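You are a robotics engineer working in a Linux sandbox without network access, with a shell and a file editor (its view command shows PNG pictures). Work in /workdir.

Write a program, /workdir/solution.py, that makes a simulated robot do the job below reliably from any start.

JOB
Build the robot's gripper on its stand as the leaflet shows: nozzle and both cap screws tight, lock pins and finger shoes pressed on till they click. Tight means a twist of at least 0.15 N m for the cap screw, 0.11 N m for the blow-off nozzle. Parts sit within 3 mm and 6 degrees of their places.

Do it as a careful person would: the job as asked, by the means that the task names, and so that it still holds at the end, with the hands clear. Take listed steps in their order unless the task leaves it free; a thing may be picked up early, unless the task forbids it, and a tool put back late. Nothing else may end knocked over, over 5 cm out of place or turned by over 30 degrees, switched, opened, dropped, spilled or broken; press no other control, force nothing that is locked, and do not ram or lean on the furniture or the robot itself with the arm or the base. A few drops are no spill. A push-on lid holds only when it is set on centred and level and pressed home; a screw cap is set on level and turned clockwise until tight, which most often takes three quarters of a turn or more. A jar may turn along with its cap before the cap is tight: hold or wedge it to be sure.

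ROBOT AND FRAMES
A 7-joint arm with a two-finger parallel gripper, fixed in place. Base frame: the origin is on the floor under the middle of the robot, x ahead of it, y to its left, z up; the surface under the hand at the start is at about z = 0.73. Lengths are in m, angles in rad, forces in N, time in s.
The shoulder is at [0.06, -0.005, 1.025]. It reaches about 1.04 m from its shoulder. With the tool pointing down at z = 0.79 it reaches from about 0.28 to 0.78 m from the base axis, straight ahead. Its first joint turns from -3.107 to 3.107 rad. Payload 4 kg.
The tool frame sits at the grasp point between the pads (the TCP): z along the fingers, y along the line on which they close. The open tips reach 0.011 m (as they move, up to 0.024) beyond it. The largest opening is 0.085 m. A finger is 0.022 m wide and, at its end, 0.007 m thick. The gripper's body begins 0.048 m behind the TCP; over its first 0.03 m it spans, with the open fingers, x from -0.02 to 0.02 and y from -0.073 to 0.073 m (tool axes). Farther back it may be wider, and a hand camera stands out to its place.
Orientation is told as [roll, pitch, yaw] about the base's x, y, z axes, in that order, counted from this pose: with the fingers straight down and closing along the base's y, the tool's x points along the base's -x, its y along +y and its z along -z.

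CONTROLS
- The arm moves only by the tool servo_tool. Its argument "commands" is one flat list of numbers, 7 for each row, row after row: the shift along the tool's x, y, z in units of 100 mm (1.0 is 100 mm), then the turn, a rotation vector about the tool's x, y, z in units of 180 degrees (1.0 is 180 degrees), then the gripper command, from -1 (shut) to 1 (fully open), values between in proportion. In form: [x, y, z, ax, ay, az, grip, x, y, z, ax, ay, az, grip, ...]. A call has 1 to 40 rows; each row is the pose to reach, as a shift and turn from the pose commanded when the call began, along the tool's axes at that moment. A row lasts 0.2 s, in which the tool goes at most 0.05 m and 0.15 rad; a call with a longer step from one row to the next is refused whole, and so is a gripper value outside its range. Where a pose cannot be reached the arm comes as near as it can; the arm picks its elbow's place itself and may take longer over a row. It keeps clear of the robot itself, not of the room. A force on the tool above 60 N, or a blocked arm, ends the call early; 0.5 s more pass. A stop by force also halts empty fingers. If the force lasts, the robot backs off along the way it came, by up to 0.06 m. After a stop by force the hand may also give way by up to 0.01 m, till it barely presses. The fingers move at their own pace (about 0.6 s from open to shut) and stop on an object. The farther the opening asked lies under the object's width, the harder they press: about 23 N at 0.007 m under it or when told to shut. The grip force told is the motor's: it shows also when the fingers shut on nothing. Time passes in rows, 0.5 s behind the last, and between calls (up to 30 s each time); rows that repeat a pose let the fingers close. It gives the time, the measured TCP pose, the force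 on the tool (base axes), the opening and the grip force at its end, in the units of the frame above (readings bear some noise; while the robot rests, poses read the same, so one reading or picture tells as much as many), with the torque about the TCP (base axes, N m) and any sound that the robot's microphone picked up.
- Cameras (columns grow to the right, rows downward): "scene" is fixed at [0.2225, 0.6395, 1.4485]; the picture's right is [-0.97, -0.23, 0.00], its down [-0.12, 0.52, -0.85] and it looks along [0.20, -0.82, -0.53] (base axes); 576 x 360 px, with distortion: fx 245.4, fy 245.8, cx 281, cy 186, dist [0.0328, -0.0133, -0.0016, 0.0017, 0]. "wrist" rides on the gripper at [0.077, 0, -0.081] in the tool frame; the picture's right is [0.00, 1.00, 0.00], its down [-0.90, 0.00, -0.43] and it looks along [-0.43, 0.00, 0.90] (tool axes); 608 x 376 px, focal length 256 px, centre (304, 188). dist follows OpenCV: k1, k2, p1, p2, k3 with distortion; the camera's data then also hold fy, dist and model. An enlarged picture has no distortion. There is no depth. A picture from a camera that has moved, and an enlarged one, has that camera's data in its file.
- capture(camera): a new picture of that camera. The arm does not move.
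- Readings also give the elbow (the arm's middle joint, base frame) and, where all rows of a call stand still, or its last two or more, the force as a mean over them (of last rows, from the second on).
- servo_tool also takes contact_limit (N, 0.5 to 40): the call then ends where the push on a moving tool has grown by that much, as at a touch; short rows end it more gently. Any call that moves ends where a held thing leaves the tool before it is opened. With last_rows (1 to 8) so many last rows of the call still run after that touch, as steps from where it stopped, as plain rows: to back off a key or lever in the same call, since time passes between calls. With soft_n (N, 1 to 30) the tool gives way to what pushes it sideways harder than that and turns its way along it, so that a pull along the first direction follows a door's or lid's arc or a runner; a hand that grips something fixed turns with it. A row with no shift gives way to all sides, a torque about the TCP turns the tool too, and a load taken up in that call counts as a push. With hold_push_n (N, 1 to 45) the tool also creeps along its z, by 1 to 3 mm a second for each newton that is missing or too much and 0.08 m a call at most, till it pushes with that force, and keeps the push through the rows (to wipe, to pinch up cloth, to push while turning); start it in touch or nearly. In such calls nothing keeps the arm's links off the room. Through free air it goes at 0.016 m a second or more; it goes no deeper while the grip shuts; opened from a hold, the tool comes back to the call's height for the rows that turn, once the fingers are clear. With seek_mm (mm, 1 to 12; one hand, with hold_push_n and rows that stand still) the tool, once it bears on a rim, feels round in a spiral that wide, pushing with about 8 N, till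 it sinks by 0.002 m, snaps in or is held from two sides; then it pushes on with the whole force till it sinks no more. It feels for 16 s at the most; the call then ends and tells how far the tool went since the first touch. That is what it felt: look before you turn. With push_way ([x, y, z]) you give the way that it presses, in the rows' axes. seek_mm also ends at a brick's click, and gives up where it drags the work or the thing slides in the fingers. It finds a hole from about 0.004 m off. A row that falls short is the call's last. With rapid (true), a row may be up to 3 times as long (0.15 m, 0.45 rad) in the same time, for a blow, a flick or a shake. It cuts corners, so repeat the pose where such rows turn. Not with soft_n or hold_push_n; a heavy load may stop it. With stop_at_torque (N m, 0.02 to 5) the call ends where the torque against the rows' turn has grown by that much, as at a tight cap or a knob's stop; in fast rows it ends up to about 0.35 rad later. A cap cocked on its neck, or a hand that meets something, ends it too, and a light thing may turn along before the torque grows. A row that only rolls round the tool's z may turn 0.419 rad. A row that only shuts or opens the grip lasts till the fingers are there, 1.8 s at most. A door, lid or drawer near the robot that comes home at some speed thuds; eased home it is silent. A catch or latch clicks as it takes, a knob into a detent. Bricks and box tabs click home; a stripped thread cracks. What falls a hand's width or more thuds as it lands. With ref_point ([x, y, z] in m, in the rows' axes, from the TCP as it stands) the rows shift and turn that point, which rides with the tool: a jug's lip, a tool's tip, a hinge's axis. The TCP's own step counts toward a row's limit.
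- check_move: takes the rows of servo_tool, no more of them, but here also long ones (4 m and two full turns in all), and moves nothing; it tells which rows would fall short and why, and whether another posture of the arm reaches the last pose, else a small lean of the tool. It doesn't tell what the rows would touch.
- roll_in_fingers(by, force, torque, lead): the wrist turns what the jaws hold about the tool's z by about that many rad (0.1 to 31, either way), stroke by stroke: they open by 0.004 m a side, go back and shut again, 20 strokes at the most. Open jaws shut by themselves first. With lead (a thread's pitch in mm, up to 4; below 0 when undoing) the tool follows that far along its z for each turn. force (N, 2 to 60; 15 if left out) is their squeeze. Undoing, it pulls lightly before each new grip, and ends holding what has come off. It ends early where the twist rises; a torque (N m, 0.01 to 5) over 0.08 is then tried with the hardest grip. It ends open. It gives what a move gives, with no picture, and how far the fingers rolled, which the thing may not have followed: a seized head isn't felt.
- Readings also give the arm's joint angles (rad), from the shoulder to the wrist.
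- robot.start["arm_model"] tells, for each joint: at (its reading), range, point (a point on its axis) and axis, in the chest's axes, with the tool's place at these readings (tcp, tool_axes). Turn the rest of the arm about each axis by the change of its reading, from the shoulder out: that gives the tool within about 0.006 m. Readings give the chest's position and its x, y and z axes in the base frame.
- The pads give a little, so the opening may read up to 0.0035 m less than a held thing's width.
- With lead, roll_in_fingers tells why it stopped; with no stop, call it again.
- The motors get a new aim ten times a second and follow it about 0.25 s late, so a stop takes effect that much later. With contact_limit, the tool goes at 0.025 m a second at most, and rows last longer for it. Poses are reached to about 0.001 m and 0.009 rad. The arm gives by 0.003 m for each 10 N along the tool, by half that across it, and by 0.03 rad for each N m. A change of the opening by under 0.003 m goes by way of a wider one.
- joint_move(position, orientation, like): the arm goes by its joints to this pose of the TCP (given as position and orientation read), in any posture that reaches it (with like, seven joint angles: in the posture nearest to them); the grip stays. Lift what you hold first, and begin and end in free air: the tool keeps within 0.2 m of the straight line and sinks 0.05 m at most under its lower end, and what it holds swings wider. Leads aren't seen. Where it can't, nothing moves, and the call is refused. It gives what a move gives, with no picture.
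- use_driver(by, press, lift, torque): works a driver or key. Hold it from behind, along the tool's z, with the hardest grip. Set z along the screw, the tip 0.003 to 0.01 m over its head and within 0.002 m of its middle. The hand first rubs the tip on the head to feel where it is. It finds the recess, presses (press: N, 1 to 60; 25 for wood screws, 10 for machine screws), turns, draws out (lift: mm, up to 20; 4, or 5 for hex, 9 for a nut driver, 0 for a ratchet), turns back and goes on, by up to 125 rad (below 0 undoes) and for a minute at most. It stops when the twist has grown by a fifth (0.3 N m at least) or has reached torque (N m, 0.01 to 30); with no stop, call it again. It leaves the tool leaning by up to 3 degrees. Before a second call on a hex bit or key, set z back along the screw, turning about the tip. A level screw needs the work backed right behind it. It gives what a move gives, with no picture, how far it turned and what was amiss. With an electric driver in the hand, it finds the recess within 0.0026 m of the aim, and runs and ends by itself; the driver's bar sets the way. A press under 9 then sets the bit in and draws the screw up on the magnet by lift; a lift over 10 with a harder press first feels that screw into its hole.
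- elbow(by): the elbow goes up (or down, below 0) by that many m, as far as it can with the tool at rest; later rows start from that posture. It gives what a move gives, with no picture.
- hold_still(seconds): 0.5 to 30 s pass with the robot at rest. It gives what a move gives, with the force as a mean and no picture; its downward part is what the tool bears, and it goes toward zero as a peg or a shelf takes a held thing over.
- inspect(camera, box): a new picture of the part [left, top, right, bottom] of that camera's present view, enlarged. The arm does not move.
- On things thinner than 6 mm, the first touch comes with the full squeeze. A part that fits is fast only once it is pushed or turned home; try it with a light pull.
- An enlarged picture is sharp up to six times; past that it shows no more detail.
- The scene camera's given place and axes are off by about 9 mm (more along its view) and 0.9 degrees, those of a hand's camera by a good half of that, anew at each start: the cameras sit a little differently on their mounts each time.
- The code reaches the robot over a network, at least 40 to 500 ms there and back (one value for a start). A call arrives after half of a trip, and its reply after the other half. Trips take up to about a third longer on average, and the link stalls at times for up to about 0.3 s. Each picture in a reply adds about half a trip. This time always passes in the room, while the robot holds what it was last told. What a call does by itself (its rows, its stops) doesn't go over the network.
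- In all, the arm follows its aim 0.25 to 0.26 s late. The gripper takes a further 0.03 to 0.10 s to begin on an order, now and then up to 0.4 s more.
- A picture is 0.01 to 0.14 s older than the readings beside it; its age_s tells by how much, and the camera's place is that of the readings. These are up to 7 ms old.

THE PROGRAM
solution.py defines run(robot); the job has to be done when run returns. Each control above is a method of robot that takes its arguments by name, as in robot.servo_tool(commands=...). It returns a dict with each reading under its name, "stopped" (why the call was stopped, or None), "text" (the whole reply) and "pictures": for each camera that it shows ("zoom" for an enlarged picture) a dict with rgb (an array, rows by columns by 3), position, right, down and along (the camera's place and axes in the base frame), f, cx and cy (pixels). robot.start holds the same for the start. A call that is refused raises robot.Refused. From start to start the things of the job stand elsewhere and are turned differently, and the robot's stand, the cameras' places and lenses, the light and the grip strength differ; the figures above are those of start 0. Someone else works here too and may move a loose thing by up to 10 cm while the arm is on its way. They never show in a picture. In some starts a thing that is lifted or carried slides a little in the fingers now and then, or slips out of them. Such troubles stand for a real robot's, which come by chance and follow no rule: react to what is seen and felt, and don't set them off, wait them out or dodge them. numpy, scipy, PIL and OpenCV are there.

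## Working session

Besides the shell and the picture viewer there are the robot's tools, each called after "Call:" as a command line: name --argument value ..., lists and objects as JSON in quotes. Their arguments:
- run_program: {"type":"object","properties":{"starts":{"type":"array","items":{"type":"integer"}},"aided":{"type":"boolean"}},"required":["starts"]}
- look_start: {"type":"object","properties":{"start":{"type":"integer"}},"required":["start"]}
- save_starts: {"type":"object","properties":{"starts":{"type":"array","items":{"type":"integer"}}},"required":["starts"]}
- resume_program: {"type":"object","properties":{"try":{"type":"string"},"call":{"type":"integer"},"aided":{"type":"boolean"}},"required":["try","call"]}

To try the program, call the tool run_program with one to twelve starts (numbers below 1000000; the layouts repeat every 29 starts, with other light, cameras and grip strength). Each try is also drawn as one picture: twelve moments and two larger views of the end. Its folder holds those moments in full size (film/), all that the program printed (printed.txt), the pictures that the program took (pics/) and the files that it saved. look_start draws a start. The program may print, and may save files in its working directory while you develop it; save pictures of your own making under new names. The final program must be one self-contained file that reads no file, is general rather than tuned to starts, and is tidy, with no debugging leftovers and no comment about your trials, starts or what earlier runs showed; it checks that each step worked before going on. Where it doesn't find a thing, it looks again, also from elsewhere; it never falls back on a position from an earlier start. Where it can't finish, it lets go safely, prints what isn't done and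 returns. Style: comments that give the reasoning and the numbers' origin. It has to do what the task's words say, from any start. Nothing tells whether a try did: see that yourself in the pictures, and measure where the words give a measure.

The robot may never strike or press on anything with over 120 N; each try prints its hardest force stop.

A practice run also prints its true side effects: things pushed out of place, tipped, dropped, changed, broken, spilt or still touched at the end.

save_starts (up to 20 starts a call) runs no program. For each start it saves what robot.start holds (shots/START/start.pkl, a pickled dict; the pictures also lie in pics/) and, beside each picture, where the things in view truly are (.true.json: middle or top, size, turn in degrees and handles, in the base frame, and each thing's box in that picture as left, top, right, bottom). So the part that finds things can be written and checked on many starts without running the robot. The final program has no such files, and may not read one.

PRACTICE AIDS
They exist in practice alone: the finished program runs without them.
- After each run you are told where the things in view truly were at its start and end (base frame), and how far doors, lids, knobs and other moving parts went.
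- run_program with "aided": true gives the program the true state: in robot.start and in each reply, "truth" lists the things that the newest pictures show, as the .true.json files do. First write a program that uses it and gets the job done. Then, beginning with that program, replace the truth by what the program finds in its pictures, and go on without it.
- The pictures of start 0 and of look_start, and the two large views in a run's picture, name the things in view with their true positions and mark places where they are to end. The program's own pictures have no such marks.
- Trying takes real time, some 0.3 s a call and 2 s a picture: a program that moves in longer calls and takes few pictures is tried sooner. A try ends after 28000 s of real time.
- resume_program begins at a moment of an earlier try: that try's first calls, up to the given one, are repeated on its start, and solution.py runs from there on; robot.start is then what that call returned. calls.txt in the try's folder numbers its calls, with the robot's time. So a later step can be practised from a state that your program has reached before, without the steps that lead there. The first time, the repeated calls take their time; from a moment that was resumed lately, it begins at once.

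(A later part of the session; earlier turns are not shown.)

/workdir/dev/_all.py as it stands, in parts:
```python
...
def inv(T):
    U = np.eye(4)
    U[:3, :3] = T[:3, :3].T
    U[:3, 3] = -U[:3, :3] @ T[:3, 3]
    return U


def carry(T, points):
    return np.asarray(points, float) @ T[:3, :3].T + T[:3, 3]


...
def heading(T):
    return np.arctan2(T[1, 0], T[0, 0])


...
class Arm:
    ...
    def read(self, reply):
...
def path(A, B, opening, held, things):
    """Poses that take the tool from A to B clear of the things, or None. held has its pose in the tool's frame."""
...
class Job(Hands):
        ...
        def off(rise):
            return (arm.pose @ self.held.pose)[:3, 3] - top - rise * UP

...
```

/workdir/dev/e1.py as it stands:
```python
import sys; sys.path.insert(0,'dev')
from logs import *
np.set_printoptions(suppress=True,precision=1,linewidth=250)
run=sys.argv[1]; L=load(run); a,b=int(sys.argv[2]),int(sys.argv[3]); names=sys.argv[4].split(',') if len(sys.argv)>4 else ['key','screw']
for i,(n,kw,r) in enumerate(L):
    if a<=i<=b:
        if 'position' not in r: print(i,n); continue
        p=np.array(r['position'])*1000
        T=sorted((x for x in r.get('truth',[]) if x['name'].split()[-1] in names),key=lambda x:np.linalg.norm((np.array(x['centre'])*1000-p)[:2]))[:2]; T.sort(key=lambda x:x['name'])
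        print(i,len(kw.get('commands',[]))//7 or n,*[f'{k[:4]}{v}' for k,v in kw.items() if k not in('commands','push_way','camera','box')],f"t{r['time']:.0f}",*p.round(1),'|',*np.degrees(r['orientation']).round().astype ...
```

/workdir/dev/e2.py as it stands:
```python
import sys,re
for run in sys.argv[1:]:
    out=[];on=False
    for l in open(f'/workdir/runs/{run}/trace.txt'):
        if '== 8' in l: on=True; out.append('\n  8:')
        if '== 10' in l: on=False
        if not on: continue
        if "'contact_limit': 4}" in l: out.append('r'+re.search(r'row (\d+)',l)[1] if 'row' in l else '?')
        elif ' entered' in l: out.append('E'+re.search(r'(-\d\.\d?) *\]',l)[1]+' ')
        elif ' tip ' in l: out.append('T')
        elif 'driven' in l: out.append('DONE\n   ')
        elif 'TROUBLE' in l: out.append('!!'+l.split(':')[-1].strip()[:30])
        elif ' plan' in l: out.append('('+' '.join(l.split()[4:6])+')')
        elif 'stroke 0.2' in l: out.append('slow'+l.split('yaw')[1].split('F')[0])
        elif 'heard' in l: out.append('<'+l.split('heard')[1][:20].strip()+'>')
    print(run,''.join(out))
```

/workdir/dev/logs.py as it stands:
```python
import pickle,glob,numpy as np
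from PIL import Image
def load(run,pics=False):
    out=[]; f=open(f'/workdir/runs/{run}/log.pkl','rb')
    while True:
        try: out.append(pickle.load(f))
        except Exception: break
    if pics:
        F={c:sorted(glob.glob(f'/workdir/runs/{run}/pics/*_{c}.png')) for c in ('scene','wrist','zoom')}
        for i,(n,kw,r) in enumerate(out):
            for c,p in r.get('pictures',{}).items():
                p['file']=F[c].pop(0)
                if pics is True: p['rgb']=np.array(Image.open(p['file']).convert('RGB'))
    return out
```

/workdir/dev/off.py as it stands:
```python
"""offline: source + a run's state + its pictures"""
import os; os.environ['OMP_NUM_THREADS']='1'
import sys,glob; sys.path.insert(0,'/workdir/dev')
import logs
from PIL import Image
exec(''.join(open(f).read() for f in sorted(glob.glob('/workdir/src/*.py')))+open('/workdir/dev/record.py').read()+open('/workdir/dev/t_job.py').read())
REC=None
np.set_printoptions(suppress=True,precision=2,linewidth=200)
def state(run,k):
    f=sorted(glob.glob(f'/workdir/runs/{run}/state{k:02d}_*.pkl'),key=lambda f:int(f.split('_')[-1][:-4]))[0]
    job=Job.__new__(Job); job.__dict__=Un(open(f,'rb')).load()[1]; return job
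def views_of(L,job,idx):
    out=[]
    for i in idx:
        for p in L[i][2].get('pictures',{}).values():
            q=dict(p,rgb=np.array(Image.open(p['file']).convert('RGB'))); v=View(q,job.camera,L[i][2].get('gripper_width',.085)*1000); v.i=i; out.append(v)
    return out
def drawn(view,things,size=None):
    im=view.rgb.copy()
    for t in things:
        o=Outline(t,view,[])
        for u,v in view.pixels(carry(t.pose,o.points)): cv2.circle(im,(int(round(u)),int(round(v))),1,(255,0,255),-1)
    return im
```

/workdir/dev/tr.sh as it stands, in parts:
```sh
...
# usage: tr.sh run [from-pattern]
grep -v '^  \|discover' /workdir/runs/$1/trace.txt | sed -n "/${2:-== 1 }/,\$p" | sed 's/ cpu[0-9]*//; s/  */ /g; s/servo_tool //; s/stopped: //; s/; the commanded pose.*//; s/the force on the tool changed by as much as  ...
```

```bash
cd /workdir; cat dev/mock.py; cat dev/t_k2.py | head -80
```

```text
"""kinematic stand-in for the robot: catches Python errors and planning gaps. usage: mock.py start [opt=val]"""
import sys,os,time,json,numpy as np,cv2
sys.path.insert(0,'/workdir/dev')
import p2,glob
src=''.join(open(f).read() for f in sorted(glob.glob('/workdir/src/*.py')))+open('/workdir/dev/record.py').read()+open('/workdir/dev/t_job.py').read()+"".join(open("/workdir/dev/"+a).read() for a in sys.argv[2:] if "=" not in a)
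start=int(sys.argv[1]); d=f'/tmp/mock/{start}'; os.makedirs(d,exist_ok=True); os.chdir(d); open('sol.py','w').write(src)
TH0=p2.prep(start)
exec(compile(src,d+'/sol.py','exec'),globals())
for a in (a for a in sys.argv[2:] if "=" in a): OPT[a.split('=')[0]]=eval(a.split('=')[1])
TH=[Thing(SHAPES_[t.shape.name],t.pose) for t in TH0]
for t in TH:
    if abs(t.pose[2,3]-730)<1.1: t.pose[2,3]=730
mid=(LOOKS[:,:2]+LOOKS[:,2:4])/2; g=LOOKS[:,6]+np.log(MAT_RGB+8).mean()-mid.sum(1)/3
RGB=np.vstack([np.clip(np.exp(np.c_[g+mid[:,0],g,g+mid[:,1]])-8,0,255),[[25,25,25]]]); RGB[MAT]=MAT_RGB
class Mock:
    class Refused(Exception): pass
    def __init__(s):
        s.T=shift(506,-197,1046); s.T[:3,:3]=FINGERS_DOWN; s.w=85.; s.held=None; s.t=0; s.start=s.reply(); s.start['pictures']={'wrist':s.pic(256.5,304,188,608,376)}
    def reply(s,stopped=None,text=''):
        return {'position':s.T[:3,3]/1000,'orientation':Rotation.from_matrix(s.T[:3,:3]@FINGERS_DOWN).as_euler('xyz'),'joint angles':[0]*7,'gripper_width':s.w/1000,'contact_force':[0,0,0],'wrist_torque':[0,0,0],'stopped':stopped,'text':text,'time':s.t}
    def pic(s,f,cx,cy,w,h):
        C=s.T@Camera.MOUNT; u,v=np.meshgrid(np.arange(w),np.arange(h)); r=unit(np.c_[(u.ravel()+.5-cx)/f,(v.ravel()+.5-cy)/f,np.ones(w*h)])@C[:3,:3].T
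        m=np.concatenate([cast(TH,C[:3,3],q)[1] for q in np.array_split(r,8)])
        rgb=cv2.GaussianBlur(RGB[m].reshape(h,w,3),(0,0),.7)+np.random.normal(0,1.5,(h,w,3))
        return dict(rgb=np.clip(rgb,0,255).astype(np.uint8),f=f,cx=cx,cy=cy,position=C[:3,3]/1000,right=C[:3,0],down=C[:3,1],along=C[:3,2])
    def capture(s,camera): return {'pictures':{'wrist':s.pic(256.5,304,188,608,376)},'text':''}
    def inspect(s,camera,box):
        l,t,r,b=box; assert 0<=l<r<=608 and 0<=t<b<=376,box; k=min(6,480/max(r-l,b-t)); return {'pictures':{'zoom':s.pic(256.5*k,(304-l)*k,(188-t)*k,int((r-l)*k),int((b-t)*k))},'text':''}
    def joint_move(s,position,orientation,like):
        s.T=shift(*np.array(position)*1000); s.T[:3,:3]=Rotation.from_euler('xyz',orientation).as_matrix()@FINGERS_DOWN; return s.reply()
    def use_driver(s,**k):
        t=min((t for t in TH if t.shape is SCREW),key=lambda t:np.linalg.norm(t.middle-s.held.pose[:3,3])); t.pose[2,3]=774; return s.reply('the twist has grown')
    def roll_in_fingers(s,**k): [t for t in TH if t.shape is NOZZLE][0].pose[2,3]=773; return s.reply('the twist at the wrist rose to the torque asked for')
    def hold_still(s,**k): return s.reply()
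    def servo_tool(s,commands,**o):
        rows=np.reshape(commands,(-1,7)); assert 1<=len(rows)<=40; A=s.T; worst=9; stop=None
        for r in rows:
            T=A@shift(*r[:3]*100)@turn(*r[3:6]*PI); a,b=gap(s.T,T); assert a<=50.01 and b<=.1501,(a,b); assert abs(r[6])<=1
            if s.held and s.held.shape is KEY:
                tip=(T@s.rel)[:3,3]; sc=min((t for t in TH if t.shape is SCREW),key=lambda t:np.linalg.norm(t.middle-tip)); top=carry(sc.pose,(0,0,26))
                if np.linalg.norm((tip-top)[:2])<3 and tip[2]<top[2]:
                    if 'stop_at_torque' in o:
                        dy=(heading(T@s.rel)-heading(s.T@s.rel)+PI)%(2*PI)-PI
                        if sc.pose[2,3]<=774: stop='the torque grew by the amount asked'; break
                        sc.pose[2,3]+=dy*LEAD
                    elif 'contact_limit' in o and tip[2]<top[2]-5.2: stop='touch'; break
                if 'contact_limit' in o and o['contact_limit']==2 and tip[2]<758: stop='touch'; break
            if not s.held and s.w<1 and 'contact_limit' in o and T[2,3]<s.T[2,3]:
                tip=carry(T,(0,0,tip_reach(0)))
                if min(t.distance(tip[None])[0] for t in TH)<0: stop='touch'; break
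            s.T=T; s.t+=.2; w=(r[6]+1)*42.5
            if s.held: s.held.pose=T@s.rel
            if s.held and w>s.w:
                t=s.held; s.held=None; t.pose=shift(z=3)@t.pose; p=carry(inv(TH[1].pose),t.pose[:3,3])
                if t.shape.name in TRAY_HOLES and TH[1].distance(t.pose[None,:3,3])[0]<0: t.pose[2,3]=758-TRAY_HOLES[t.shape.name][2]
            if not s.held and w<s.w:
                for t in TH[3:]:
                    q=carry(inv(T),t.skin()); q=q[(abs(q[:,0])<11)&(q[:,2]<tip_reach(20))&(q[:,2]>-20)&(abs(q[:,1])<s.w/2)]
                    if len(q) and w<np.ptp(q[:,1]): s.held,s.rel,s.w=t,inv(T)@t.pose,np.ptp(q[:,1])-1
            if not s.held: s.w=w
            worst=min(worst,clearance(Thing(hand_shape(round(s.w),round(s.w)),T),[t for t in TH if t is not s.held],2))
        if worst<-.5: log('   !! hand collides',worst)
        if np.isinf(strain(s.T)): log('   !! out of reach')
        s.t+=.6; return s.reply(stop,text='heard: snap' if o.get('hold_push_n',0)>15 else '')
run(Mock())

TIP = Shape("tip", [rod(0, 0, 3.2, 0, 16, STEEL)])
SHAPES_['tip'] = TIP
STEPS = [s for s in STEPS if 'dowel' not in s[0]]
OPT.update(last=6)
Job.clear = lambda s: None
def socket_heading(screw, view):
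    a = np.linspace(0, 2 * PI, 72, endpoint=False)
    ring = carry(screw.pose, (0, 0, 26)) + np.arange(2.7, 4.1, 0.15)[:, None, None] * np.c_[np.cos(a), np.sin(a), 0 * a]
    return np.angle(-(view.colours(view.pixels(ring))[..., 2] * np.exp(6j * a)).sum()) / 6
def true_yaw(screw):
    c = [x for x in REC.truth if x['name'] == 'cap screw']
    if not c: return 0.0, 0.0
    x = min(c, key=lambda x: np.linalg.norm(np.array(x['centre']) * 1000 - screw.middle)); return x['yaw'], x['centre'][2] * 1000
def sight_tip(self):
    arm, held, tray = self.arm, self.held, self.tray
    spots = carry(tray.pose, np.mgrid[-70:71:10, 20:51:10, 28:29].reshape(3, -1).T)
    room = np.min([t.distance(spots) for t in self.others(tray)], axis=0)
    station = Station(KEY, shift(*spots[(np.minimum(room, 40) - np.linalg.norm(spots - tray.middle, axis=1) / 100).argmax()]), 0, self.things, spins=12, grips=held.grips)
    if not station.suits(0): raise Trouble('no sight')
    pose, tool, _ = station.choice(0)
    self.go(shift(z=12) @ tool)
    arm.move(shift(z=-8) @ tool, step=1, contact_limit=2)
    z0 = (arm.pose @ held.pose - pose)[2, 3]; F0 = arm.force
    arm.press(-UP, 2, 4)
    z1 = (arm.pose @ held.pose - pose)[2, 3]
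    log(' touch', z0, F0, z1, arm.force)
    for h in (10, 25):
        arm.move(shift(z=h) @ tool, rest=2)
        view = self.shoot(carry(arm.pose @ held.pose, TIP.corners), 8)
        hand = view.hand.pose
        tip = Thing(TIP, shift(z=-z1) @ hand @ held.pose); t0 = tip.pose
        a = fit(tip, [view], self.things + [Thing(Shape('h', KEY.solids[1:]), hand @ held.pose)], 5, (5, 5, 0.01, 0.002, 0.002, 0.002))
        log(' sight', h, f'a{a:.2f}', (inv(t0) @ tip.pose)[:3, 3].round(2).tolist(), 'hand-arm', (hand - arm.pose)[:3, 3].round(2).tolist(), vs_truth(Thing(KEY, arm.pose @ held.pose)))
    handle = carry(held.pose, (0, 0, 114)); foot = (inv(hand) @ tip.pose)[:3, 3]
    held.pose = frame(held.pose[:3, 0], handle - foot, foot)
def tighten_screws(self):
    arm = self.arm
    screws = [self.parts[f"{side} screw"] for side in SIDES]
    for s in screws:
        views = self.close_views(s); self.measure(s, views); s.hex = socket_heading(s, views[0])
        log(' hex', np.degrees(s.hex), true_yaw(s), (np.degrees(s.hex) - true_yaw(s)[0] + 30) % 60 - 30)
    g = usual_grips(KEY)
    self.fetch(self.key, lambda things: Station(KEY, frame((1, 0, 0), UP, carry(screws[0].pose, (0, 0, 26))), 0, things, spins=12))
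    sight_tip(self)
    for n, screw in enumerate(screws):
        top = shift(*carry(screw.pose, (0, 0, 26))[:2], self.parts['body'].pose[2, 3] + 23)
        def tool(psi, h, d=(0, 0)): return top @ shift(*d, h) @ turn(z=psi) @ inv(self.held.pose)
        def tip(): return (arm.pose @ self.held.pose - top)[:3, 3]
        def arc(psi):
            q = joints_for(np.array([tool(psi - k * PI / 12 + 0.1, 4) for k in range(22)]))[:, 6]
            ok = np.r_[np.isfinite(q[0]), abs(np.diff(q)) < 1, False]
            return (ok.argmin() - 2) // 4
        def aim(psi, h, d=(0, 0)):
            e = np.zeros(2)
            for _ in range(3):
                back = (psi - heading(arm.aim @ self.held.pose) + 0.9) % (2 * PI) - 0.9
                poses = [tool(psi - x, h + 1, d + e) for x in np.arange(back - 0.1, 0, -0.14)] if back > 0.9 else []
                arm.follow(poses + straight((poses or [arm.aim])[-1], tool(psi, h, d + e)) + [tool(psi, h, d + e)] * 2)
                off = tip()[:2] - d
                if abs(off).max() < 0.6: break
                e = e - off
            return d + e
        def enter(psi, h, d=(0, 0), tag=''):
            c = aim(psi, h + 2, d); t0 = tip()
            arm.move(tool(psi, h - 7, c), step=1, contact_limit=4)
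            self.feel()
            log(' enter', tag, 'from', t0[:2].round(2).tolist(), 'to', (tip() - (0, 0, h)).round(2).tolist(), 'F', arm.force, 'dyaw', np.degrees((heading(arm.pose @ self.held.pose) - psi + PI) % (2 * PI) - PI))
            return h - tip()[2], c
        def out(h): arm.move(shift(z=h + 2 - tip()[2]) @ arm.aim, step=3)
        def peek():
            self.shoot(top[None, :3, 3], 12); return true_yaw(screw)
        psi = max((screw.hex + k * PI / 3 for k in range(6)), key=arc); sixths = arc(psi)
        log(' arc', np.degrees(psi), sixths)
        self.go(tool(psi, 20))
        y0 = peek()[0]
        if n == 0:
            for d, dy in [((0, 0), 0)] + [(d, 0) for d in ((1, 0), (-1, 0), (0, 1), (0, -1), (2, 0), (-2, 0), (0, 2), (0, -2))] + [((0, 0), y) for y in (-6, 6, -12, 12, -20, 30)]:
                now = np.radians((peek()[0] - y0 + 30) % 60 - 30)
                depth, c = enter(psi + now + np.radians(dy), 0, np.array(d), f'{d} {dy} screw{np.degrees(now):.0f}')
```

```bash
cd /workdir; python3 dev/e2.py 023_start0 023_start1 023_start2 023_start4 023_start6 023_start7 023_start9 023_start10 023_start13 023_start16 023_start20 023_start26; echo; grep '==' runs/023_start2/trace.txt | sed 's/ cpu[0-9]*//' | tr '\n' ' '
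```

```text
023_start0 
  8:(8/8 w72)Tr9E-3.8 r8E-4.1 r6r9E-4. r7E-5.1 E-5.1 E-5.3 E-5.1 r7r7Tr9E-4.1 r5r4Tr9E-4.3 slow -13.7 tq [0.01, -0.07, 0.09] DONE
   r6r7Tr6r6!!the key does not go into the sT
  8:(0/0 w18)Tr9E-4.4 r9E-4.3 r9E-4.1 r7r6Tr9E-4.1 r9E-4.1 r7r7TE-4.2 r9E-4.3 r9E-4. r5r6Tr8r8!!the key does not go into the sT
  8:(0/0 w18)Tr9E-3.9 slow -86.0 tq [0.02, 0.01, 0.03] DONE
   T(8/8 w72)T
023_start1 
  8:(8/8 w72)Tr9E-4.5 E-4.7 r9E-4.5 r9E-4.5 E-4.7 E-4.5 r8E-4.5 r7E-4.2 r9E-4.3 slow -20.4 tq [-0.04, -0.02, 0.09] DONE
   r6r6Tr7r4!!the key does not go into the sT
  8:(0/0 w18)TE-4.5 r9E-4.3 r9E-4.5 r9E-4.4 E-4.4 r9E-4.2 r9E-4.4 r9E-4.3 r7E-4.3 slow 35.5 tq [0.01, 0.0, 0.14] DONE
   T(15/8 w18)T!!the arm did not get there (it T!!the hex key is not to be seen!!the hex key is not to be seen!!the hex key is not to be seen!!the hex key is not to be seen!!the hex key is not to be seen
023_start2 
  8:(8/8 w72)Tr9E-4.2 r9E-4.2 r8E-4.1 r9E-4.2 r9E-4.1 r6r9E-4.2 r9E-4.1 r9E-3.9 r8E-3.8 slow -41.0 tq [0.0, 0.01, 0.15] DONE
   r6r4Tr6r6!!the key does not go into the sT
  8:(0/0 w18)Tr9E-3.9 r6r5Tr6r7E-3.8 r7r5Tr9E-4. r9E-4.1 r9E-4. r10E-4. r5E-3.8 r7r9E-4.1 r9E-4. slow 36.4 tq [-0.01, -0.01, 0.07] DONE
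   T
023_start4 
  8:(8/8 w72)<: thud | stopped in>!!the hex key has left the finge
  8:(NONE)(NONE)(NONE)(NONE)(45/45 w72)T(0/0 w18)Tr9E-4.8 r8E-4.5 E-4.3 E-4.6 E-4.6 r4r6Tr8E-4.5 r6r6TE-6.3 E-4.7 !!the hex key has left the finge
  8:!!the fingers do not get to the 
  8:!!the fingers do not get to the 
  8:!!the fingers do not get to the 
  8:!!the fingers do not get to the 
023_start6 
  8:(8/8 w72)Tr9E-4.7 r9E-4.7 r9E-4.9 r7r9E-4.7 r6E-4.8 r7r7TE-5. E-4.8 r9E-4.8 r9E-4.7 slow 150.1 tq [-0.01, -0.02, 0.09] DONE
   r9E-4.8 r8r9E-4.6 r9E-4.6 r7E-4.7 r9E-4.8 r7E-4.3 r9E-4.4 r6r5Tr6E-4.7 E-4.8 slow 147.6 tq [-0.01, 0.06, 0.05] DONE
   T
023_start7 
023_start9 
  8:(15/15 w72)Tr7r6Tr9E-4.2 r9E-4. r9E-4.1 r4r4Tr9E-4.2 r6E-4.2 r9E-4.1 r9E-3.8 r6E-3.8 r8E-3.9 slow -57.8 tq [0.01, -0.02, 0.1] DONE
   r5r5Tr6r5!!the key does not go into the sTT
  8:(0/0 w18)T?E-5.7 ?E-6.4 ?E-6. <: thud, thud | stops>!!the hex key has left the finge
  8:!!the fingers do not get to the 
  8:!!the fingers do not get to the 
  8:!!the fingers do not get to the 
  8:!!the fingers do not get to the 
023_start10 
  8:(15/15 w72)Tr9E-4.7 r6r4Tr9E-4.6 r9E-4.4 r9E-4. r7E-4.2 r5E-4.1 r9E-4.1 r9E-3.9 r9E-4. slow -63.4 tq [0.04, 0.02, 0.11] DONE
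   r6r5Tr4r5!!the key does not go into the sT
  8:(8/0 w18)TE-4.9 r7r7TE-8.2 E-7.2 E-6.5 <: thud, thud | stopp>!!the hex key has left the finge
  8:!!the fingers do not get to the 
  8:!!the fingers do not get to the 
  8:!!the fingers do not get to the 
  8:!!the fingers do not get to the 
023_start13 
023_start16 
  8:(22/22 w72)Tr9E-4.1 r8E-4. r9E-3.8 r5E-3.9 r9r6Tr7E-4.3 r9E-3.9 r9E-3.9 r6r9E-3.6 r6r6Tr9E-4.2 r9E-3.7 slow 165.0 tq [-0.01, -0.05, 0.09] DONE
   r6r6E-3.8 r9E-3.5 r9r4Tr6r6!!the key does not go into the sT
  8:(4/0 w18)Tr9E-4. r9E-3.9 r9E-3.9 r9E-4.1 r9E-4. r3r6TE-7.5 E-6.8 E-5.7 E-6.1 E-6.6 !!the screw does not come tightTTT
  8:!!the fingers do not get to the 
  8:!!the fingers do not get to the 
  8:!!the fingers do not get to the 
  8:!!the fingers do not get to the 
023_start20 
  8:(15/15 w72)Tr9E-4.3 r9E-4.1 r5r6E-4. r7E-4.1 r3r6Tr4E-4.3 r9E-4.2 r9E-4.1 r9E-4.1 r9E-4.1 r9E-3.9 slow 120.6 tq [-0.02, -0.06, 0.05] DONE
   r9E-4.1 r9E-3.7 r9E-3.8 r9E-3.7 r9E-3.7 r9E-3.6 r8E-3.7 r9E-3.5 r8r9Tr6r6!!the key does not go into the sT
  8:(8/0 w72)Tr9E-4.1 slow -74.1 tq [0.01, 0.03, 0.09] DONE
   T(15/15 w72)T
023_start26 
  8:(8/8 w72)Tr9E-4.7 r5r5Tr9E-4.9 r4r6Tr5r5!!the key does not go into the sT
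  8:(9/0 w72)Tr9E-4.5 E-4.7 r6r7Tr9E-4.6 E-4.6 r5r4TE-4.8 r9E-4.7 E-4.6 slow -5.5 tq [-0.07, -0.01, 0.08] DONE
   E-4.7 r9E-4.7 r9E-4.8 r9E-4.7 r9E-4.9 E-4.8 r9E-4.8 r9E-4.5 r9E-4.8 slow -31.7 tq [-0.05, 0.05, 0.09] DONE
   T(8/8 w72)(8/8 w72)T

[0 0s] == 0 finding the things [69 146s] == 1 clearing the stand [69 146s] == 2 mounting the plate [92 202s] == 3 mounting the left dowel [117 244s] == 4 mounting the right dowel [178 384s] == 5 mounting the body [203 430s] == 6 mounting the left screw [251 525s] == 7 mounting the right screw [299 632s] == 8 tightening the screws [447 1022s] == 8 tightening the screws [590 1389s] == 9 putting the key back [606 1430s] == 10 mounting the nozzle [632 1474s] == 11 tightening the nozzle [647 1608s] == 12 mounting the left sensor [673 1654s] == 13 mounting the right sensor [698 1699s] == 14 mounting the left finger [722 1747s] == 15 mounting the right finger [771 1838s] == 16 mounting the left pin [791 1879s] == 17 mounting the right pin [813 1925s] == 18 mounting the left shoe [835 1967s] == 19 mounting the right shoe 
```

```bash
cd /workdir; n=$(grep '== 8' runs/023_start2/trace.txt | head -1 | sed 's/\[\([0-9]*\).*/\1/'); echo $n; python3 dev/e1.py 023_start2 $((n+20)) $((n+85)) screw | cut -c1-170
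```

```text
299
319 inspect
320 11 t684 699.8 -123.8 948.0 | 0 17 169 F 1 0 0 w85.0  | screw 616 29 794 y-175 t0 | screw 614 161 794 y-81 t0
321 inspect
322 9 t686 666.6 -188.8 922.5 | -31 22 157 F 0 0 0 w85.0  | screw 616 29 794 y-175 t0 | screw 614 161 794 y-81 t0
323 inspect
324 10 t690 740.7 -136.4 895.3 | 0 8 -180 F 1 0 0 w85.0  | screw 616 29 794 y-175 t0 | screw 614 161 794 y-81 t0
325 inspect
326 2 cont6 t692 743.8 -136.0 875.7 | 0 8 -180 F -1 1 0 w85.0  | screw 616 29 794 y-175 t0 | screw 614 161 794 y-81 t0
327 3 cont6 t693 744.9 -136.3 872.0 | 0 8 -180 F 0 0 -1 w85.0  | screw 616 29 794 y-175 t0 | screw 614 161 794 y-81 t0
328 3 cont6 t695 744.6 -134.1 870.1 | 0 8 180 F 1 0 0 w85.0  | screw 616 29 794 y-175 t0 | screw 614 161 794 y-81 t0
329 3 cont6 t696 744.4 -135.3 871.3 | 0 8 180 F 0 0 0 w85.0  | screw 616 29 794 y-175 t0 | screw 614 161 794 y-81 t0
330 10 cont6 t698 747.1 -137.0 850.7 | 0 8 180 F 0 0 0 w85.0  | screw 616 29 794 y-175 t0 | screw 614 161 794 y-81 t0
331 3 cont6 t700 746.9 -134.4 850.7 | 0 8 -180 F 0 0 0 w85.0  | screw 616 29 794 y-175 t0 | screw 614 161 794 y-81 t0
332 1 t702 746.9 -134.3 850.8 | 0 8 -180 F 0 0 0 w71.9  | screw 616 29 794 y-175 t0 | screw 614 161 794 y-81 t0
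333 9 cont20 t704 746.7 -135.3 891.7 | 0 8 -180 F 0 0 0 w71.9  | screw 616 29 794 y-175 t0 | screw 614 161 794 y-81 t0
334 25 t710 631.2 334.8 890.3 | 0 8 -150 F -1 -1 -1 w71.9  | screw 614 161 794 y-81 t0 | screw 616 29 794 y-175 t0
335 17 cont2 t713 632.1 335.0 874.8 | 0 8 -150 F 1 0 0 w71.9 STOP | screw 614 161 794 y-81 t0 | screw 616 29 794 y-175 t0
336 4 hold2 t715 632.1 335.0 874.7 | 0 8 -150 F 0 1 2 w71.9  | screw 614 161 794 y-81 t0 | screw 616 29 794 y-175 t0
337 3 t716 633.1 335.1 901.0 | 0 8 -150 F 0 0 0 w71.9  | screw 614 161 794 y-81 t0 | screw 616 29 794 y-175 t0
338 inspect
339 25 t722 615.7 160.6 942.5 | -1 8 -52 F 0 1 -1 w71.9  | screw 614 161 794 y-81 t0 | screw 616 29 794 y-175 t0
340 5 t724 615.3 159.8 926.4 | -1 8 -52 F 0 1 0 w71.9  | screw 614 161 794 y-81 t0 | screw 616 29 794 y-175 t0
341 3 t725 615.5 160.8 926.3 | -1 8 -52 F -1 0 0 w71.9  | screw 614 161 794 y-81 t0 | screw 616 29 794 y-175 t0
342 9 cont4 t728 615.2 161.1 919.3 | -1 8 -52 F 0 1 -1 w71.9 STOP | screw 614 161 794 y-81 t0 | screw 616 29 794 y-175 t0
343 35 stop0.12 t735 615.8 162.4 918.6 | -1 8 45 F -3 1 0 w71.9  | screw 615 161 794 y22 t0 | screw 616 29 794 y-175 t0
344 36 t743 615.1 159.3 928.9 | -1 8 -71 F 1 -1 -1 w71.9  | screw 615 161 794 y22 t0 | screw 616 29 794 y-175 t0
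345 3 t745 615.4 159.4 925.7 | -1 8 -71 F 0 0 0 w71.9  | screw 615 161 794 y22 t0 | screw 616 29 794 y-175 t0
346 3 t746 615.5 160.5 925.7 | -1 8 -71 F 0 0 0 w71.9  | screw 615 161 794 y22 t0 | screw 616 29 794 y-175 t0
347 9 cont4 t749 615.5 160.9 918.4 | -1 8 -71 F 0 1 1 w71.9 STOP | screw 615 161 794 y22 t0 | screw 616 29 794 y-175 t0
348 32 stop0.12 t756 615.6 162.7 918.1 | -1 8 45 F 0 -1 -1 w71.9  | screw 615 161 793 y143 t0 | screw 616 29 794 y-175 t0
349 36 t764 617.4 159.9 927.1 | -1 8 -71 F 0 1 0 w71.9  | screw 615 161 793 y143 t0 | screw 616 29 794 y-175 t0
350 3 t765 617.1 159.9 924.6 | -1 8 -71 F 0 0 0 w71.9  | screw 615 161 793 y143 t0 | screw 616 29 794 y-175 t0
351 3 t766 616.6 161.3 925.2 | -1 8 -70 F 0 0 0 w71.9  | screw 615 161 793 y143 t0 | screw 616 29 794 y-175 t0
352 3 t767 614.9 160.1 924.2 | -1 8 -70 F 0 0 0 w71.9  | screw 615 161 793 y143 t0 | screw 616 29 794 y-175 t0
353 3 t769 614.9 160.2 924.2 | -1 8 -70 F 1 0 -1 w71.9  | screw 615 161 793 y143 t0 | screw 616 29 794 y-175 t0
354 8 cont4 t771 615.8 160.2 917.8 | -1 8 -70 F 0 0 0 w71.9 STOP | screw 615 161 793 y143 t0 | screw 616 29 794 y-175 t0
355 4 hold5 t773 615.6 159.7 917.7 | 0 8 -70 F -1 2 5 w71.9  | screw 615 161 793 y143 t0 | screw 616 29 794 y-175 t0
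356 32 stop0.12 t780 615.0 161.2 916.8 | 0 8 45 F -2 0 6 w71.9  | screw 615 161 792 y-99 t0 | screw 616 29 794 y-175 t0
357 36 t788 615.8 159.8 924.1 | -1 8 -71 F 0 0 -1 w71.9  | screw 615 161 792 y-96 t0 | screw 616 29 794 y-176 t0
358 3 t789 615.6 160.0 921.5 | -1 8 -71 F 0 1 4 w71.9  | screw 615 161 792 y-96 t0 | screw 616 29 794 y-176 t0
359 3 t790 616.6 159.8 923.3 | -1 8 -71 F 1 0 -1 w71.9  | screw 615 161 792 y-96 t0 | screw 616 29 794 y-176 t0
360 3 t791 616.8 160.6 924.0 | -1 8 -71 F 0 0 -1 w71.9  | screw 615 161 792 y-96 t0 | screw 616 29 794 y-176 t0
361 9 cont4 t794 616.1 161.6 916.7 | -1 8 -71 F 0 1 1 w71.9 STOP | screw 615 161 792 y-96 t0 | screw 616 29 794 y-176 t0
362 32 stop0.12 t801 615.4 161.9 916.5 | 0 8 45 F -3 1 0 w71.9  | screw 615 161 791 y22 t0 | screw 616 29 794 y-176 t0
363 36 t809 616.0 160.5 927.2 | -1 8 -72 F -1 0 -1 w71.9  | screw 615 161 791 y22 t0 | screw 616 29 794 y-176 t0
364 3 t810 616.0 160.3 924.0 | -1 8 -72 F 0 1 0 w71.9  | screw 615 161 791 y22 t0 | screw 616 29 794 y-176 t0
365 9 cont4 t813 615.4 160.4 916.2 | 0 8 -72 F 0 2 0 w71.9 STOP | screw 615 161 791 y22 t0 | screw 616 29 794 y-176 t0
366 4 hold5 t814 615.8 159.6 916.0 | 0 8 -71 F -2 1 4 w71.9  | screw 615 161 791 y22 t0 | screw 616 29 794 y-176 t0
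367 32 stop0.12 t821 614.2 161.5 914.9 | -1 8 45 F -1 1 6 w71.9  | screw 615 161 790 y141 t0 | screw 616 29 794 y-176 t0
368 36 t829 614.9 160.3 922.4 | -1 8 -71 F 0 0 -1 w71.9  | screw 615 161 790 y145 t0 | screw 616 29 794 y-176 t0
369 3 t831 615.9 160.3 919.9 | -1 8 -71 F -1 0 1 w71.9  | screw 615 161 790 y145 t0 | screw 616 29 794 y-176 t0
370 3 t832 615.9 160.3 921.9 | -1 8 -71 F 1 0 -2 w71.9  | screw 615 161 790 y145 t0 | screw 616 29 794 y-176 t0
371 9 cont4 t834 615.6 160.3 919.8 | -1 8 -71 F 0 0 0 w71.9 STOP | screw 615 161 790 y145 t0 | screw 616 29 794 y-176 t0
372 4 hold5 t835 615.7 160.1 919.8 | -1 8 -71 F 1 0 5 w71.9  | screw 615 161 790 y145 t0 | screw 616 29 794 y-176 t0
373 9 hold5 t838 615.4 159.9 919.7 | -1 8 -71 F 0 0 5 w71.9  | screw 615 161 790 y140 t0 | screw 616 29 794 y-176 t0
374 2 t839 614.8 159.7 921.8 | -1 8 -71 F 1 0 -1 w71.9  | screw 615 161 790 y140 t0 | screw 616 29 794 y-176 t0
375 3 t840 615.0 159.6 919.9 | -1 8 -71 F 0 0 0 w71.9  | screw 615 161 790 y140 t0 | screw 616 29 794 y-176 t0
376 3 t841 615.1 160.8 921.7 | -1 8 -71 F 0 0 0 w71.9  | screw 615 161 790 y140 t0 | screw 616 29 794 y-176 t0
377 9 cont4 t844 615.2 161.8 915.1 | -1 8 -71 F 0 2 1 w71.9 STOP | screw 615 161 790 y140 t0 | screw 616 29 794 y-176 t0
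378 32 stop0.12 t851 615.7 161.7 914.6 | 0 8 45 F -2 1 0 w71.9  | screw 615 161 789 y-97 t0 | screw 616 29 794 y-176 t0
379 36 t859 616.4 159.6 924.1 | -1 8 -71 F 0 0 0 w71.9  | screw 615 161 789 y-98 t0 | screw 616 29 794 y-176 t0
380 3 t860 616.4 159.5 922.0 | -1 8 -71 F 1 1 -1 w71.9  | screw 615 161 789 y-98 t0 | screw 616 29 794 y-176 t0
381 3 t861 616.4 159.5 920.7 | -1 8 -71 F 0 -1 0 w71.9  | screw 615 161 789 y-98 t0 | screw 616 29 794 y-176 t0
382 3 t863 615.4 160.7 921.5 | -1 8 -71 F 0 0 0 w71.9  | screw 615 161 789 y-98 t0 | screw 616 29 794 y-176 t0
383 9 cont4 t865 615.8 160.7 914.3 | -1 8 -71 F 1 0 0 w71.9 STOP | screw 615 161 789 y-98 t0 | screw 616 29 794 y-176 t0
384 32 stop0.12 t872 615.2 161.9 914.0 | 0 8 45 F -2 0 2 w71.9  | screw 615 161 789 y22 t0 | screw 616 29 794 y-175 t0
```

```bash
cd /workdir; cat > dev/e3.py <<'EOF'
"""pokes of the key: measured tip (nominal key in the tool's frame, between sightings) against the true screw"""
import sys; sys.path.insert(0,'dev')
from logs import *
from scipy.spatial.transform import Rotation as Ro
np.set_printoptions(suppress=True,precision=1,linewidth=250)
FD=np.diag([-1.,1,-1])
for run in sys.argv[1:]:
    L=load(run); segs=[[]]
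    for i,(n,kw,r) in enumerate(L):
        if 'position' not in r or n!='servo_tool': continue
        if kw.get('contact_limit')==2: segs.append([])
        kind='poke' if kw.get('contact_limit')==4 else 'end' if kw.get('stop_at_torque')==0.12 else 'press' if kw.get('hold_push_n')==5 and segs[-1] else None
        if kind:
            p=np.array(r['position'])*1000; R=Ro.from_euler('xyz',r['orientation']).as_matrix()@FD
            S=[x for x in r['truth'] if x['name'].endswith('screw')]
            if not S: continue
            s=min(S,key=lambda x:np.linalg.norm((np.array(x['centre'])*1000-p)[:2])); c=np.array(s['centre'])*1000+(0,0,13)
            if np.linalg.norm((c-p)[:2])<30 and 100<p[2]-c[2]<135: segs[-1].append((i,kind,p,R,c,np.array(r['contact_force']),np.degrees(r['orientation'][2]),s['yaw']))
    print(run)
    for seg in segs:
        E=[s for s in seg if s[1]=='end']
        if len(E)<3: continue
        ins=E+[seg[seg.index(e)-1] for e in E] if 0 else [s for k,s in enumerate(seg) if s[1]=='end' or (k+1<len(seg) and seg[k+1][1]=='end')]
        A=np.vstack([np.c_[s[3],-np.eye(3)[:,:2]] for s in ins]); b=np.concatenate([s[4]-(0,0,4.1)-s[2] for s in ins]); x=np.linalg.lstsq(A,b,rcond=None)[0]
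        print('  t',x)
        for i,kind,p,R,c,F,yaw,sy in seg: print('   ',i,kind.ljust(5),p+R@x[:3]-c-(*x[3:],0),'F',F.round(),f'rel {(yaw-sy+30)%60-30:.0f}')
EOF
python3 dev/e3.py 023_start2 023_start6 | head -150
```

```text
023_start2
  t [-15.9   0.3 115.   -0.1  -0.1]
    342 poke  [ 0.4 -0.4 -3.7] F [ 0.  1. -1.] rel 29
    343 end   [ 0.6  0.1 -4.4] F [-3.  1. -0.] rel 23
    347 poke  [-0.2  0.2 -4.6] F [-0.  1.  1.] rel 27
    348 end   [ 0.6  0.6 -3.9] F [-0. -1. -1.] rel 22
    354 poke  [-0.4  0.1 -4.2] F [0. 0. 0.] rel 27
    355 press [-0.2 -0.2 -4.3] F [-1.  2.  5.] rel 27
    356 end   [-0.6 -0.5 -4.2] F [-2.  0.  6.] rel 24
    361 poke  [-0.3  0.9 -4.3] F [-0.  1.  1.] rel 25
    362 end   [ 0.1 -0.1 -3.5] F [-3.  1.  0.] rel 23
    365 poke  [-0.2 -0.  -3.8] F [0. 2. 0.] rel 26
    366 press [ 0.5 -1.  -4. ] F [-2.  1.  4.] rel 27
    367 end   [-0.4 -0.5 -4.1] F [-1.  1.  6.] rel 24
    371 poke  [-0.2 -1.   0.8] F [-0. -0. -0.] rel 24
    372 press [-0.  -1.   0.8] F [1. 0. 5.] rel 24
    373 press [-0.5 -1.2  0.7] F [-0.  0.  5.] rel 29
    377 poke  [-0.5  1.  -3.9] F [-0.  2.  1.] rel 29
    378 end   [ 0.3  0.4 -3.4] F [-2.  1. -0.] rel 22
    383 poke  [ 0.  -0.  -3.7] F [1. 0. 0.] rel 27
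    384 end   [ 0.2  0.7 -4. ] F [-2. -0.  2.] rel 23
    388 poke  [ 0.2 -0.2 -4.2] F [-0.  2.  0.] rel 26
    389 press [ 0.1 -0.1 -4.3] F [-1.  1.  5.] rel 26
    390 press [ 0.2 -0.3 -4.3] F [-1.  0.  6.] rel -30
    391 end   [-0.4  0.  -4.5] F [-4.  0.  6.] rel 23
    395 poke  [-0.1  0.4 -4.2] F [1. 2. 1.] rel 24
    396 press [-0.1  0.3 -4.1] F [-0.  2.  4.] rel 24
    397 press [ 0.2 -0.3 -4.1] F [-0.  2.  3.] rel 27
    398 end   [-0.4 -0.7 -4.1] F [1. 0. 2.] rel 27
    404 poke  [ 3.3 -0.7  1.2] F [ 0. -1. -0.] rel -28
    405 press [ 3.5 -0.7  1.1] F [-2.  0.  5.] rel -28
    406 press [ 3.7 -0.9  1.3] F [-1.  0.  5.] rel -22
    410 poke  [ 3.5 -0.9  1.5] F [-0.  0. -0.] rel -23
    411 press [ 3.7 -0.9  1.4] F [-0.  0.  5.] rel -23
    412 press [ 4.4 -0.7  1.3] F [-1.  0.  4.] rel -20
  t [  0.4   0.2 123.6   0.2   0. ]
    541 poke  [ 0.5 -0.3 -4.4] F [-1.  0.  1.] rel 1
    542 end   [ 0.3 -0.  -3.8] F [-2. -2.  1.] rel -7
    545 poke  [ 0.2  0.1 -4.3] F [-0.  1. -0.] rel -3
    546 end   [ 0.1 -0.  -3.8] F [ 0. -0. -1.] rel -8
    549 poke  [-0.3  0.1 -3.9] F [1. 1. 1.] rel -4
    550 press [-0.1  0.1 -4. ] F [ 0. -0.  5.] rel -4
    551 press [-0.2 -0.1 -4. ] F [ 0. -0.  4.] rel -3
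    552 end   [ 0.1  0.4 -3.6] F [-1.  1.  4.] rel -5
    558 poke  [-0.1  0.2 -3.7] F [-0.  1. -0.] rel -4
    559 press [ 0.   0.  -3.7] F [-1. -1.  5.] rel -4
    560 press [ 0.3 -0.1 -3.9] F [-1. -0.  5.] rel -2
    561 end   [ 0.1 -0.2 -3.7] F [-1.  0.  5.] rel -5
    567 poke  [-0.9 -1.8  1.1] F [ 0.  1. -0.] rel -5
    568 press [-0.1  0.1 -2.7] F [ 1.  3. -1.] rel -5
    569 press [ 0.2 -0.4 -3.5] F [0. 3. 5.] rel 2
    570 end   [-0.4 -0.3 -4.6] F [-1.  1.  6.] rel -4
    574 poke  [-0.4 -2.4  0.2] F [-0.  0.  1.] rel -4
    575 press [-0.7 -2.   0.1] F [-1. -1.  5.] rel -4
    576 press [-0.6 -1.5  0. ] F [-0. -0.  6.] rel -2
    581 poke  [-0.6  0.4 -4.6] F [ 1. -1.  0.] rel -2
    582 end   [-0.8 -0.2 -4.5] F [-1. -0. -1.] rel -8
    586 poke  [-0.3  0.4 -4.4] F [ 0.  0. -0.] rel -4
    587 end   [ 0.5  0.4 -4.2] F [-1. -1. -0.] rel -2
023_start6
  t [-16.4  -0.2 113.9  -0.1  -0.3]
    322 poke  [ 1.  -0.9 -3.6] F [ 1.  0. -0.] rel 30
    323 end   [ 0.3  0.5 -4.4] F [ 1.  1. -1.] rel 23
    327 poke  [-0.1  0.  -4.5] F [-0.  2.  0.] rel 27
    328 end   [ 0.1  0.3 -3.4] F [ 0.  2. -4.] rel 23
    332 poke  [ 0.   0.  -4.6] F [-0.  0.  1.] rel 27
    333 end   [-0.  -0.3 -4.2] F [0. 1. 1.] rel 23
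    338 poke  [ 0.9 -0.8  0.7] F [-0. -0.  1.] rel 27
    339 press [ 0.9 -0.7  0.6] F [-2. -0.  4.] rel 27
    340 press [ 1.5 -0.7  0.5] F [-1. -0.  4.] rel -28
    344 poke  [-0.3  0.3 -4.2] F [1. 2. 1.] rel -28
    345 end   [-0.4 -0.1 -3.7] F [ 1.  2. -1.] rel 23
    351 poke  [-1.  -1.2  0.5] F [0. 1. 1.] rel 27
    352 press [-1.1 -1.1  0.4] F [-1. -0.  5.] rel 27
    353 press [-0.1  0.5 -4.1] F [0. 1. 6.] rel 28
    354 end   [-0.5 -0.4 -4.1] F [-1.  2.  4.] rel 26
    358 poke  [-0.3 -1.1  0.9] F [ 0. -0.  0.] rel 25
    359 press [ 0.  -1.9  0.8] F [-1. -0.  4.] rel 25
    360 press [ 0.4 -2.4  0.8] F [-1. -0.  5.] rel 27
    364 poke  [-1.4 -1.4  0.9] F [-0. -1.  0.] rel 27
    365 press [-1.2 -1.2  0.9] F [-1. -0.  5.] rel 27
    366 press [-0.8 -1.1  0.9] F [-0.  1.  5.] rel 28
  t [-18.2  -0.3 114.1  -0.2  -0.3]
    376 poke  [ 0.1 -0.7 -4.5] F [-0. -1.  3.] rel 28
    377 end   [ 0.4  0.6 -3.9] F [ 1. -0. -1.] rel 22
    380 poke  [-0.2 -0.2 -4.1] F [-0.  2.  3.] rel 26
    381 end   [ 0.2  0.5 -4.5] F [ 1.  0. -1.] rel 23
    384 poke  [-0.3 -0.2 -4.9] F [-0.  1.  1.] rel 26
    385 end   [ 0.2  0.1 -4.4] F [-0.  2.  4.] rel 23
    390 poke  [-0.2  0.4 -4.7] F [1. 1. 0.] rel 27
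    391 end   [-0.6 -1.  -4.2] F [ 0.  1. -0.] rel 27
    399 poke  [-0.2  0.8 -4. ] F [0. 1. 0.] rel -29
    400 end   [ 0.4  0.4 -3.5] F [-2.  2.  1.] rel 22
    404 poke  [2.3 0.  0.3] F [-0. -0. -0.] rel 26
    405 press [2.4 0.  1.2] F [-1.  0.  5.] rel 26
    406 press [3.6 0.  1.2] F [-1.  0.  5.] rel -25
    410 poke  [ 0.3  0.6 -3.8] F [-0.  0.  0.] rel -26
    411 end   [-0.5 -0.2 -4.2] F [-2.  2.  2.] rel 22
    415 poke  [-0.3  0.7 -4.6] F [ 0.  0. -0.] rel 27
    416 end   [ 0.5 -0.2 -4.2] F [ 0.  2. -0.] rel 23
    419 poke  [ 0.1 -0.9 -0.3] F [ 0.  2. -0.] rel 27
    420 press [ 0.3 -0.7 -4.5] F [ 1.  3. -0.] rel 27
    421 end   [-0.5 -0.3 -2.5] F [-0.  3.  0.] rel 22
    425 poke  [-0.4  0.6 -4.4] F [0. 0. 1.] rel 26
    426 end   [ 1.2  0.2 -3. ] F [-1.  2.  0.] rel 22
    431 poke  [ 1.5 -0.7  0.3] F [-2.  1. -1.] rel 26
    432 press [ 1.2 -0.1 -0.5] F [-2.  3.  4.] rel 26
    433 press [ 0.2 -1.9 -3.8] F [-3.  1.  5.] rel -30
    434 end   [-0.7 -0.  -3.9] F [-3.  1.  2.] rel 23
    438 poke  [ 0.2  0.9 -3.7] F [2. 1. 0.] rel 25
    439 end   [-0.  -0.4 -4.7] F [-1.  2.  2.] rel 23
    443 poke  [ 1.7 -0.5  0.4] F [ 1. -0.  1.] rel 26
    444 press [ 1.8 -0.5  0.3] F [-0.  0.  5.] rel 26
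    445 press [ 2.7 -0.8  1.3] F [-2.  0.  4.] rel 27
    449 poke  [3.3 0.8 1.3] F [ 0. -1.  1.] rel 27
    450 press [3.3 0.9 1.2] F [-1. -0.  5.] rel 27
    451 press [3.4 0.5 1.2] F [-1.  2.  5.] rel -29
```

```bash
cd /workdir; cat > dev/e4.py <<'EOF'
"""last true places in the stand's frame"""
import sys; sys.path.insert(0,'dev')
from logs import *
np.set_printoptions(suppress=True,precision=1,linewidth=250)
for run in sys.argv[1:]:
    L=load(run); T=[r['truth'] for n,kw,r in L if r.get('truth')]
    if run==sys.argv[1]: print(T[-1][:3], {x['name'] for t in T for x in t})
    st=[x for t in T for x in t if 'stand' in x['name']][0]; a=np.radians(st['yaw']); R=np.array([[np.cos(a),-np.sin(a),0],[np.sin(a),np.cos(a),0],[0,0,1]])
    print(run,st['yaw'])
    for x in sorted(T[-1],key=lambda x:x['name']):
        p=(np.array(x['centre'])-st['centre'])*1000@R
        if abs(p[:2]).max()<130: print('  ',x['name'],p,round(x['yaw']-st['yaw']),x['tilt'],end=';')
    print()
EOF
python3 dev/e4.py 023_start0 023_start2 023_start6 023_start20; ls runs/023_start2 | grep -v state; ls start0 start0/pics; cat start0/pics/000_scene.true.json 2>/dev/null | head -c 1500
```

```text
[{'name': 'adapter plate', 'centre': [0.615, -0.022, 0.777], 'size': [0.193, 0.054, 0.014], 'yaw': -89.0, 'tilt': 0, 'foot_top_z': [0.77, 0.784]}, {'name': 'gripper body', 'centre': [0.605, -0.006, 0.81], 'size': [0.156, 0.066, 0.053], 'yaw': -89.0, 'tilt': 0, 'foot_top_z': [0.784, 0.837]}, {'name': 'steel dowel', 'centre': [0.604, 0.033, 0.787], 'size': [0.01, 0.01, 0.026], 'yaw': -10.0, 'tilt': 0, 'foot_top_z': [0.774, 0.8]}] {'lock pin', 't-handle hex key', 'leaflet', 'cap screw', 'finger shoe', 'adapter plate', 'gripper finger', 'tablet computer', 'blow-off nozzle', 'steel dowel', 'gripper body', 'calculator',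 'jaw sensor'}
calls.txt
film
film.png
log.pkl
pics
printed.txt
solution.py
trace.txt
start0:
pics

start0/pics:
000_scene.json
000_scene.png
000_wrist.json
000_wrist.pngTraceback (most recent call last):
  File "/workdir/dev/e4.py", line 8, in <module>
    st=[x for t in T for x in t if 'stand' in x['name']][0]; a=np.radians(st['yaw']); R=np.array([[np.cos(a),-np.sin(a),0],[np.sin(a),np.cos(a),0],[0,0,1]])
       ~~~~~~~~~~~~~~~~~~~~~~~~~~~~~~~~~~~~~~~~~~~~~~~~~^^^
IndexError: list index out of range
```

```bash
cd /workdir; cat > dev/e4.py <<'EOF'
"""last true places in the stand's frame"""
exec(open('/workdir/dev/off.py').read())
np.set_printoptions(precision=1)
for run in sys.argv[1:]:
    L=logs.load(run); job=state(run,2); last={}
    T=[r['truth'] for n,kw,r in L if r.get('truth')]
    print(run,round(np.degrees(heading(job.stand.pose)),1),end=': ')
    for x in sorted(T[-1],key=lambda x:x['name']):
        p=carry(inv(job.stand.pose),np.array(x['centre'])*1000)
        if abs(p[:2]).max()<130: print(x['name'].split()[-1],*p.round(1),*([f"y{(x['yaw']-np.degrees(heading(job.stand.pose))+90)%180-90:.1f}"] if x['name'].split()[-1] in('plate','body','finger','shoe') else []),end='; ')
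    print()
EOF
python3 dev/e4.py 023_start0 023_start2 023_start6 023_start20 023_start26
```

```text
023_start0 -90.0: plate 17.1 -1.0 47.0 y1.0; nozzle 98.1 1.0 85.0; screw 66.1 0.0 57.0; screw -65.9 -2.0 57.0; shoe 21.1 0.0 154.0 y1.0; shoe -18.9 -1.0 154.0 y1.0; body 1.1 -11.0 80.0 y1.0; finger 34.1 0.0 128.0 y1.0; finger -31.9 -1.0 128.0 y1.0; sensor 25.1 -33.0 85.0; sensor -22.9 -34.0 85.0; pin 42.1 0.0 111.0; pin -41.9 -1.0 111.0; dowel -37.9 -12.0 57.0; dowel 38.1 -11.0 57.0; 
023_start2 -90.0: plate 16.3 0.7 47.0 y-1.0; nozzle 98.3 -0.3 85.0; screw 66.3 -0.3 57.0; screw -65.7 1.7 57.0; shoe -19.7 1.7 154.0 y0.0; shoe 20.3 0.7 154.0 y0.0; body -0.7 -10.3 80.0 y-1.0; finger 33.3 0.7 128.0 y-1.0; finger -32.7 1.7 128.0 y0.0; sensor 23.3 -32.3 85.0; sensor -24.7 -31.3 85.0; pin -41.7 1.7 111.0; pin 42.3 0.7 111.0; 
023_start6 -90.0: plate 17.7 0.2 47.0 y-1.0; nozzle 98.7 -1.8 85.0; screw -65.3 2.3 57.0; screw 66.7 -0.8 57.0; shoe 20.7 0.2 154.0 y-2.0; shoe -19.3 1.3 154.0 y-1.0; body 0.7 -9.8 80.0 y-2.0; finger 33.7 -0.8 128.0 y-2.0; finger -32.3 2.3 128.0 y-2.0; sensor -23.3 -31.7 85.0; sensor 23.7 -32.8 85.0; pin -41.3 2.3 111.0; pin 42.7 -0.8 111.0; dowel 38.7 -10.8 57.0; dowel -37.3 -8.7 57.0; 
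023_start20 -135.0: plate 17.7 0.3 47.0 y-1.0; nozzle 99.1 -1.8 85.0; screw -65.0 2.4 57.0; screw 67.2 -1.1 57.0; shoe 20.6 0.3 154.0 y0.0; shoe -19.0 1.7 154.0 y-1.0; body 0.1 -10.3 80.0 y-1.0; finger 33.3 0.3 128.0 y-1.0; finger -32.5 2.4 128.0 y-1.0; sensor -24.0 -31.5 85.0; sensor 23.4 -32.2 85.0; pin 42.5 -0.4 111.0; pin -41.7 1.7 111.0; dowel -37.4 -9.6 57.0; dowel 39.0 -11.0 57.0; 
023_start26 -90.0: plate 15.2 -0.3 47.0 y-1.0; nozzle 97.2 -2.3 85.0; screw 65.2 -1.3 57.0; screw -66.8 1.6 57.0; body -0.8 -10.3 80.0 y-1.0; finger -33.8 1.6 128.0 y-1.0; finger 32.2 -0.3 128.0 y-1.0; sensor 22.2 -32.3 85.0; sensor -25.8 -32.3 85.0; pin -42.8 1.6 111.0; dowel -38.8 -9.4 57.0; dowel 37.2 -11.3 57.0; 
```

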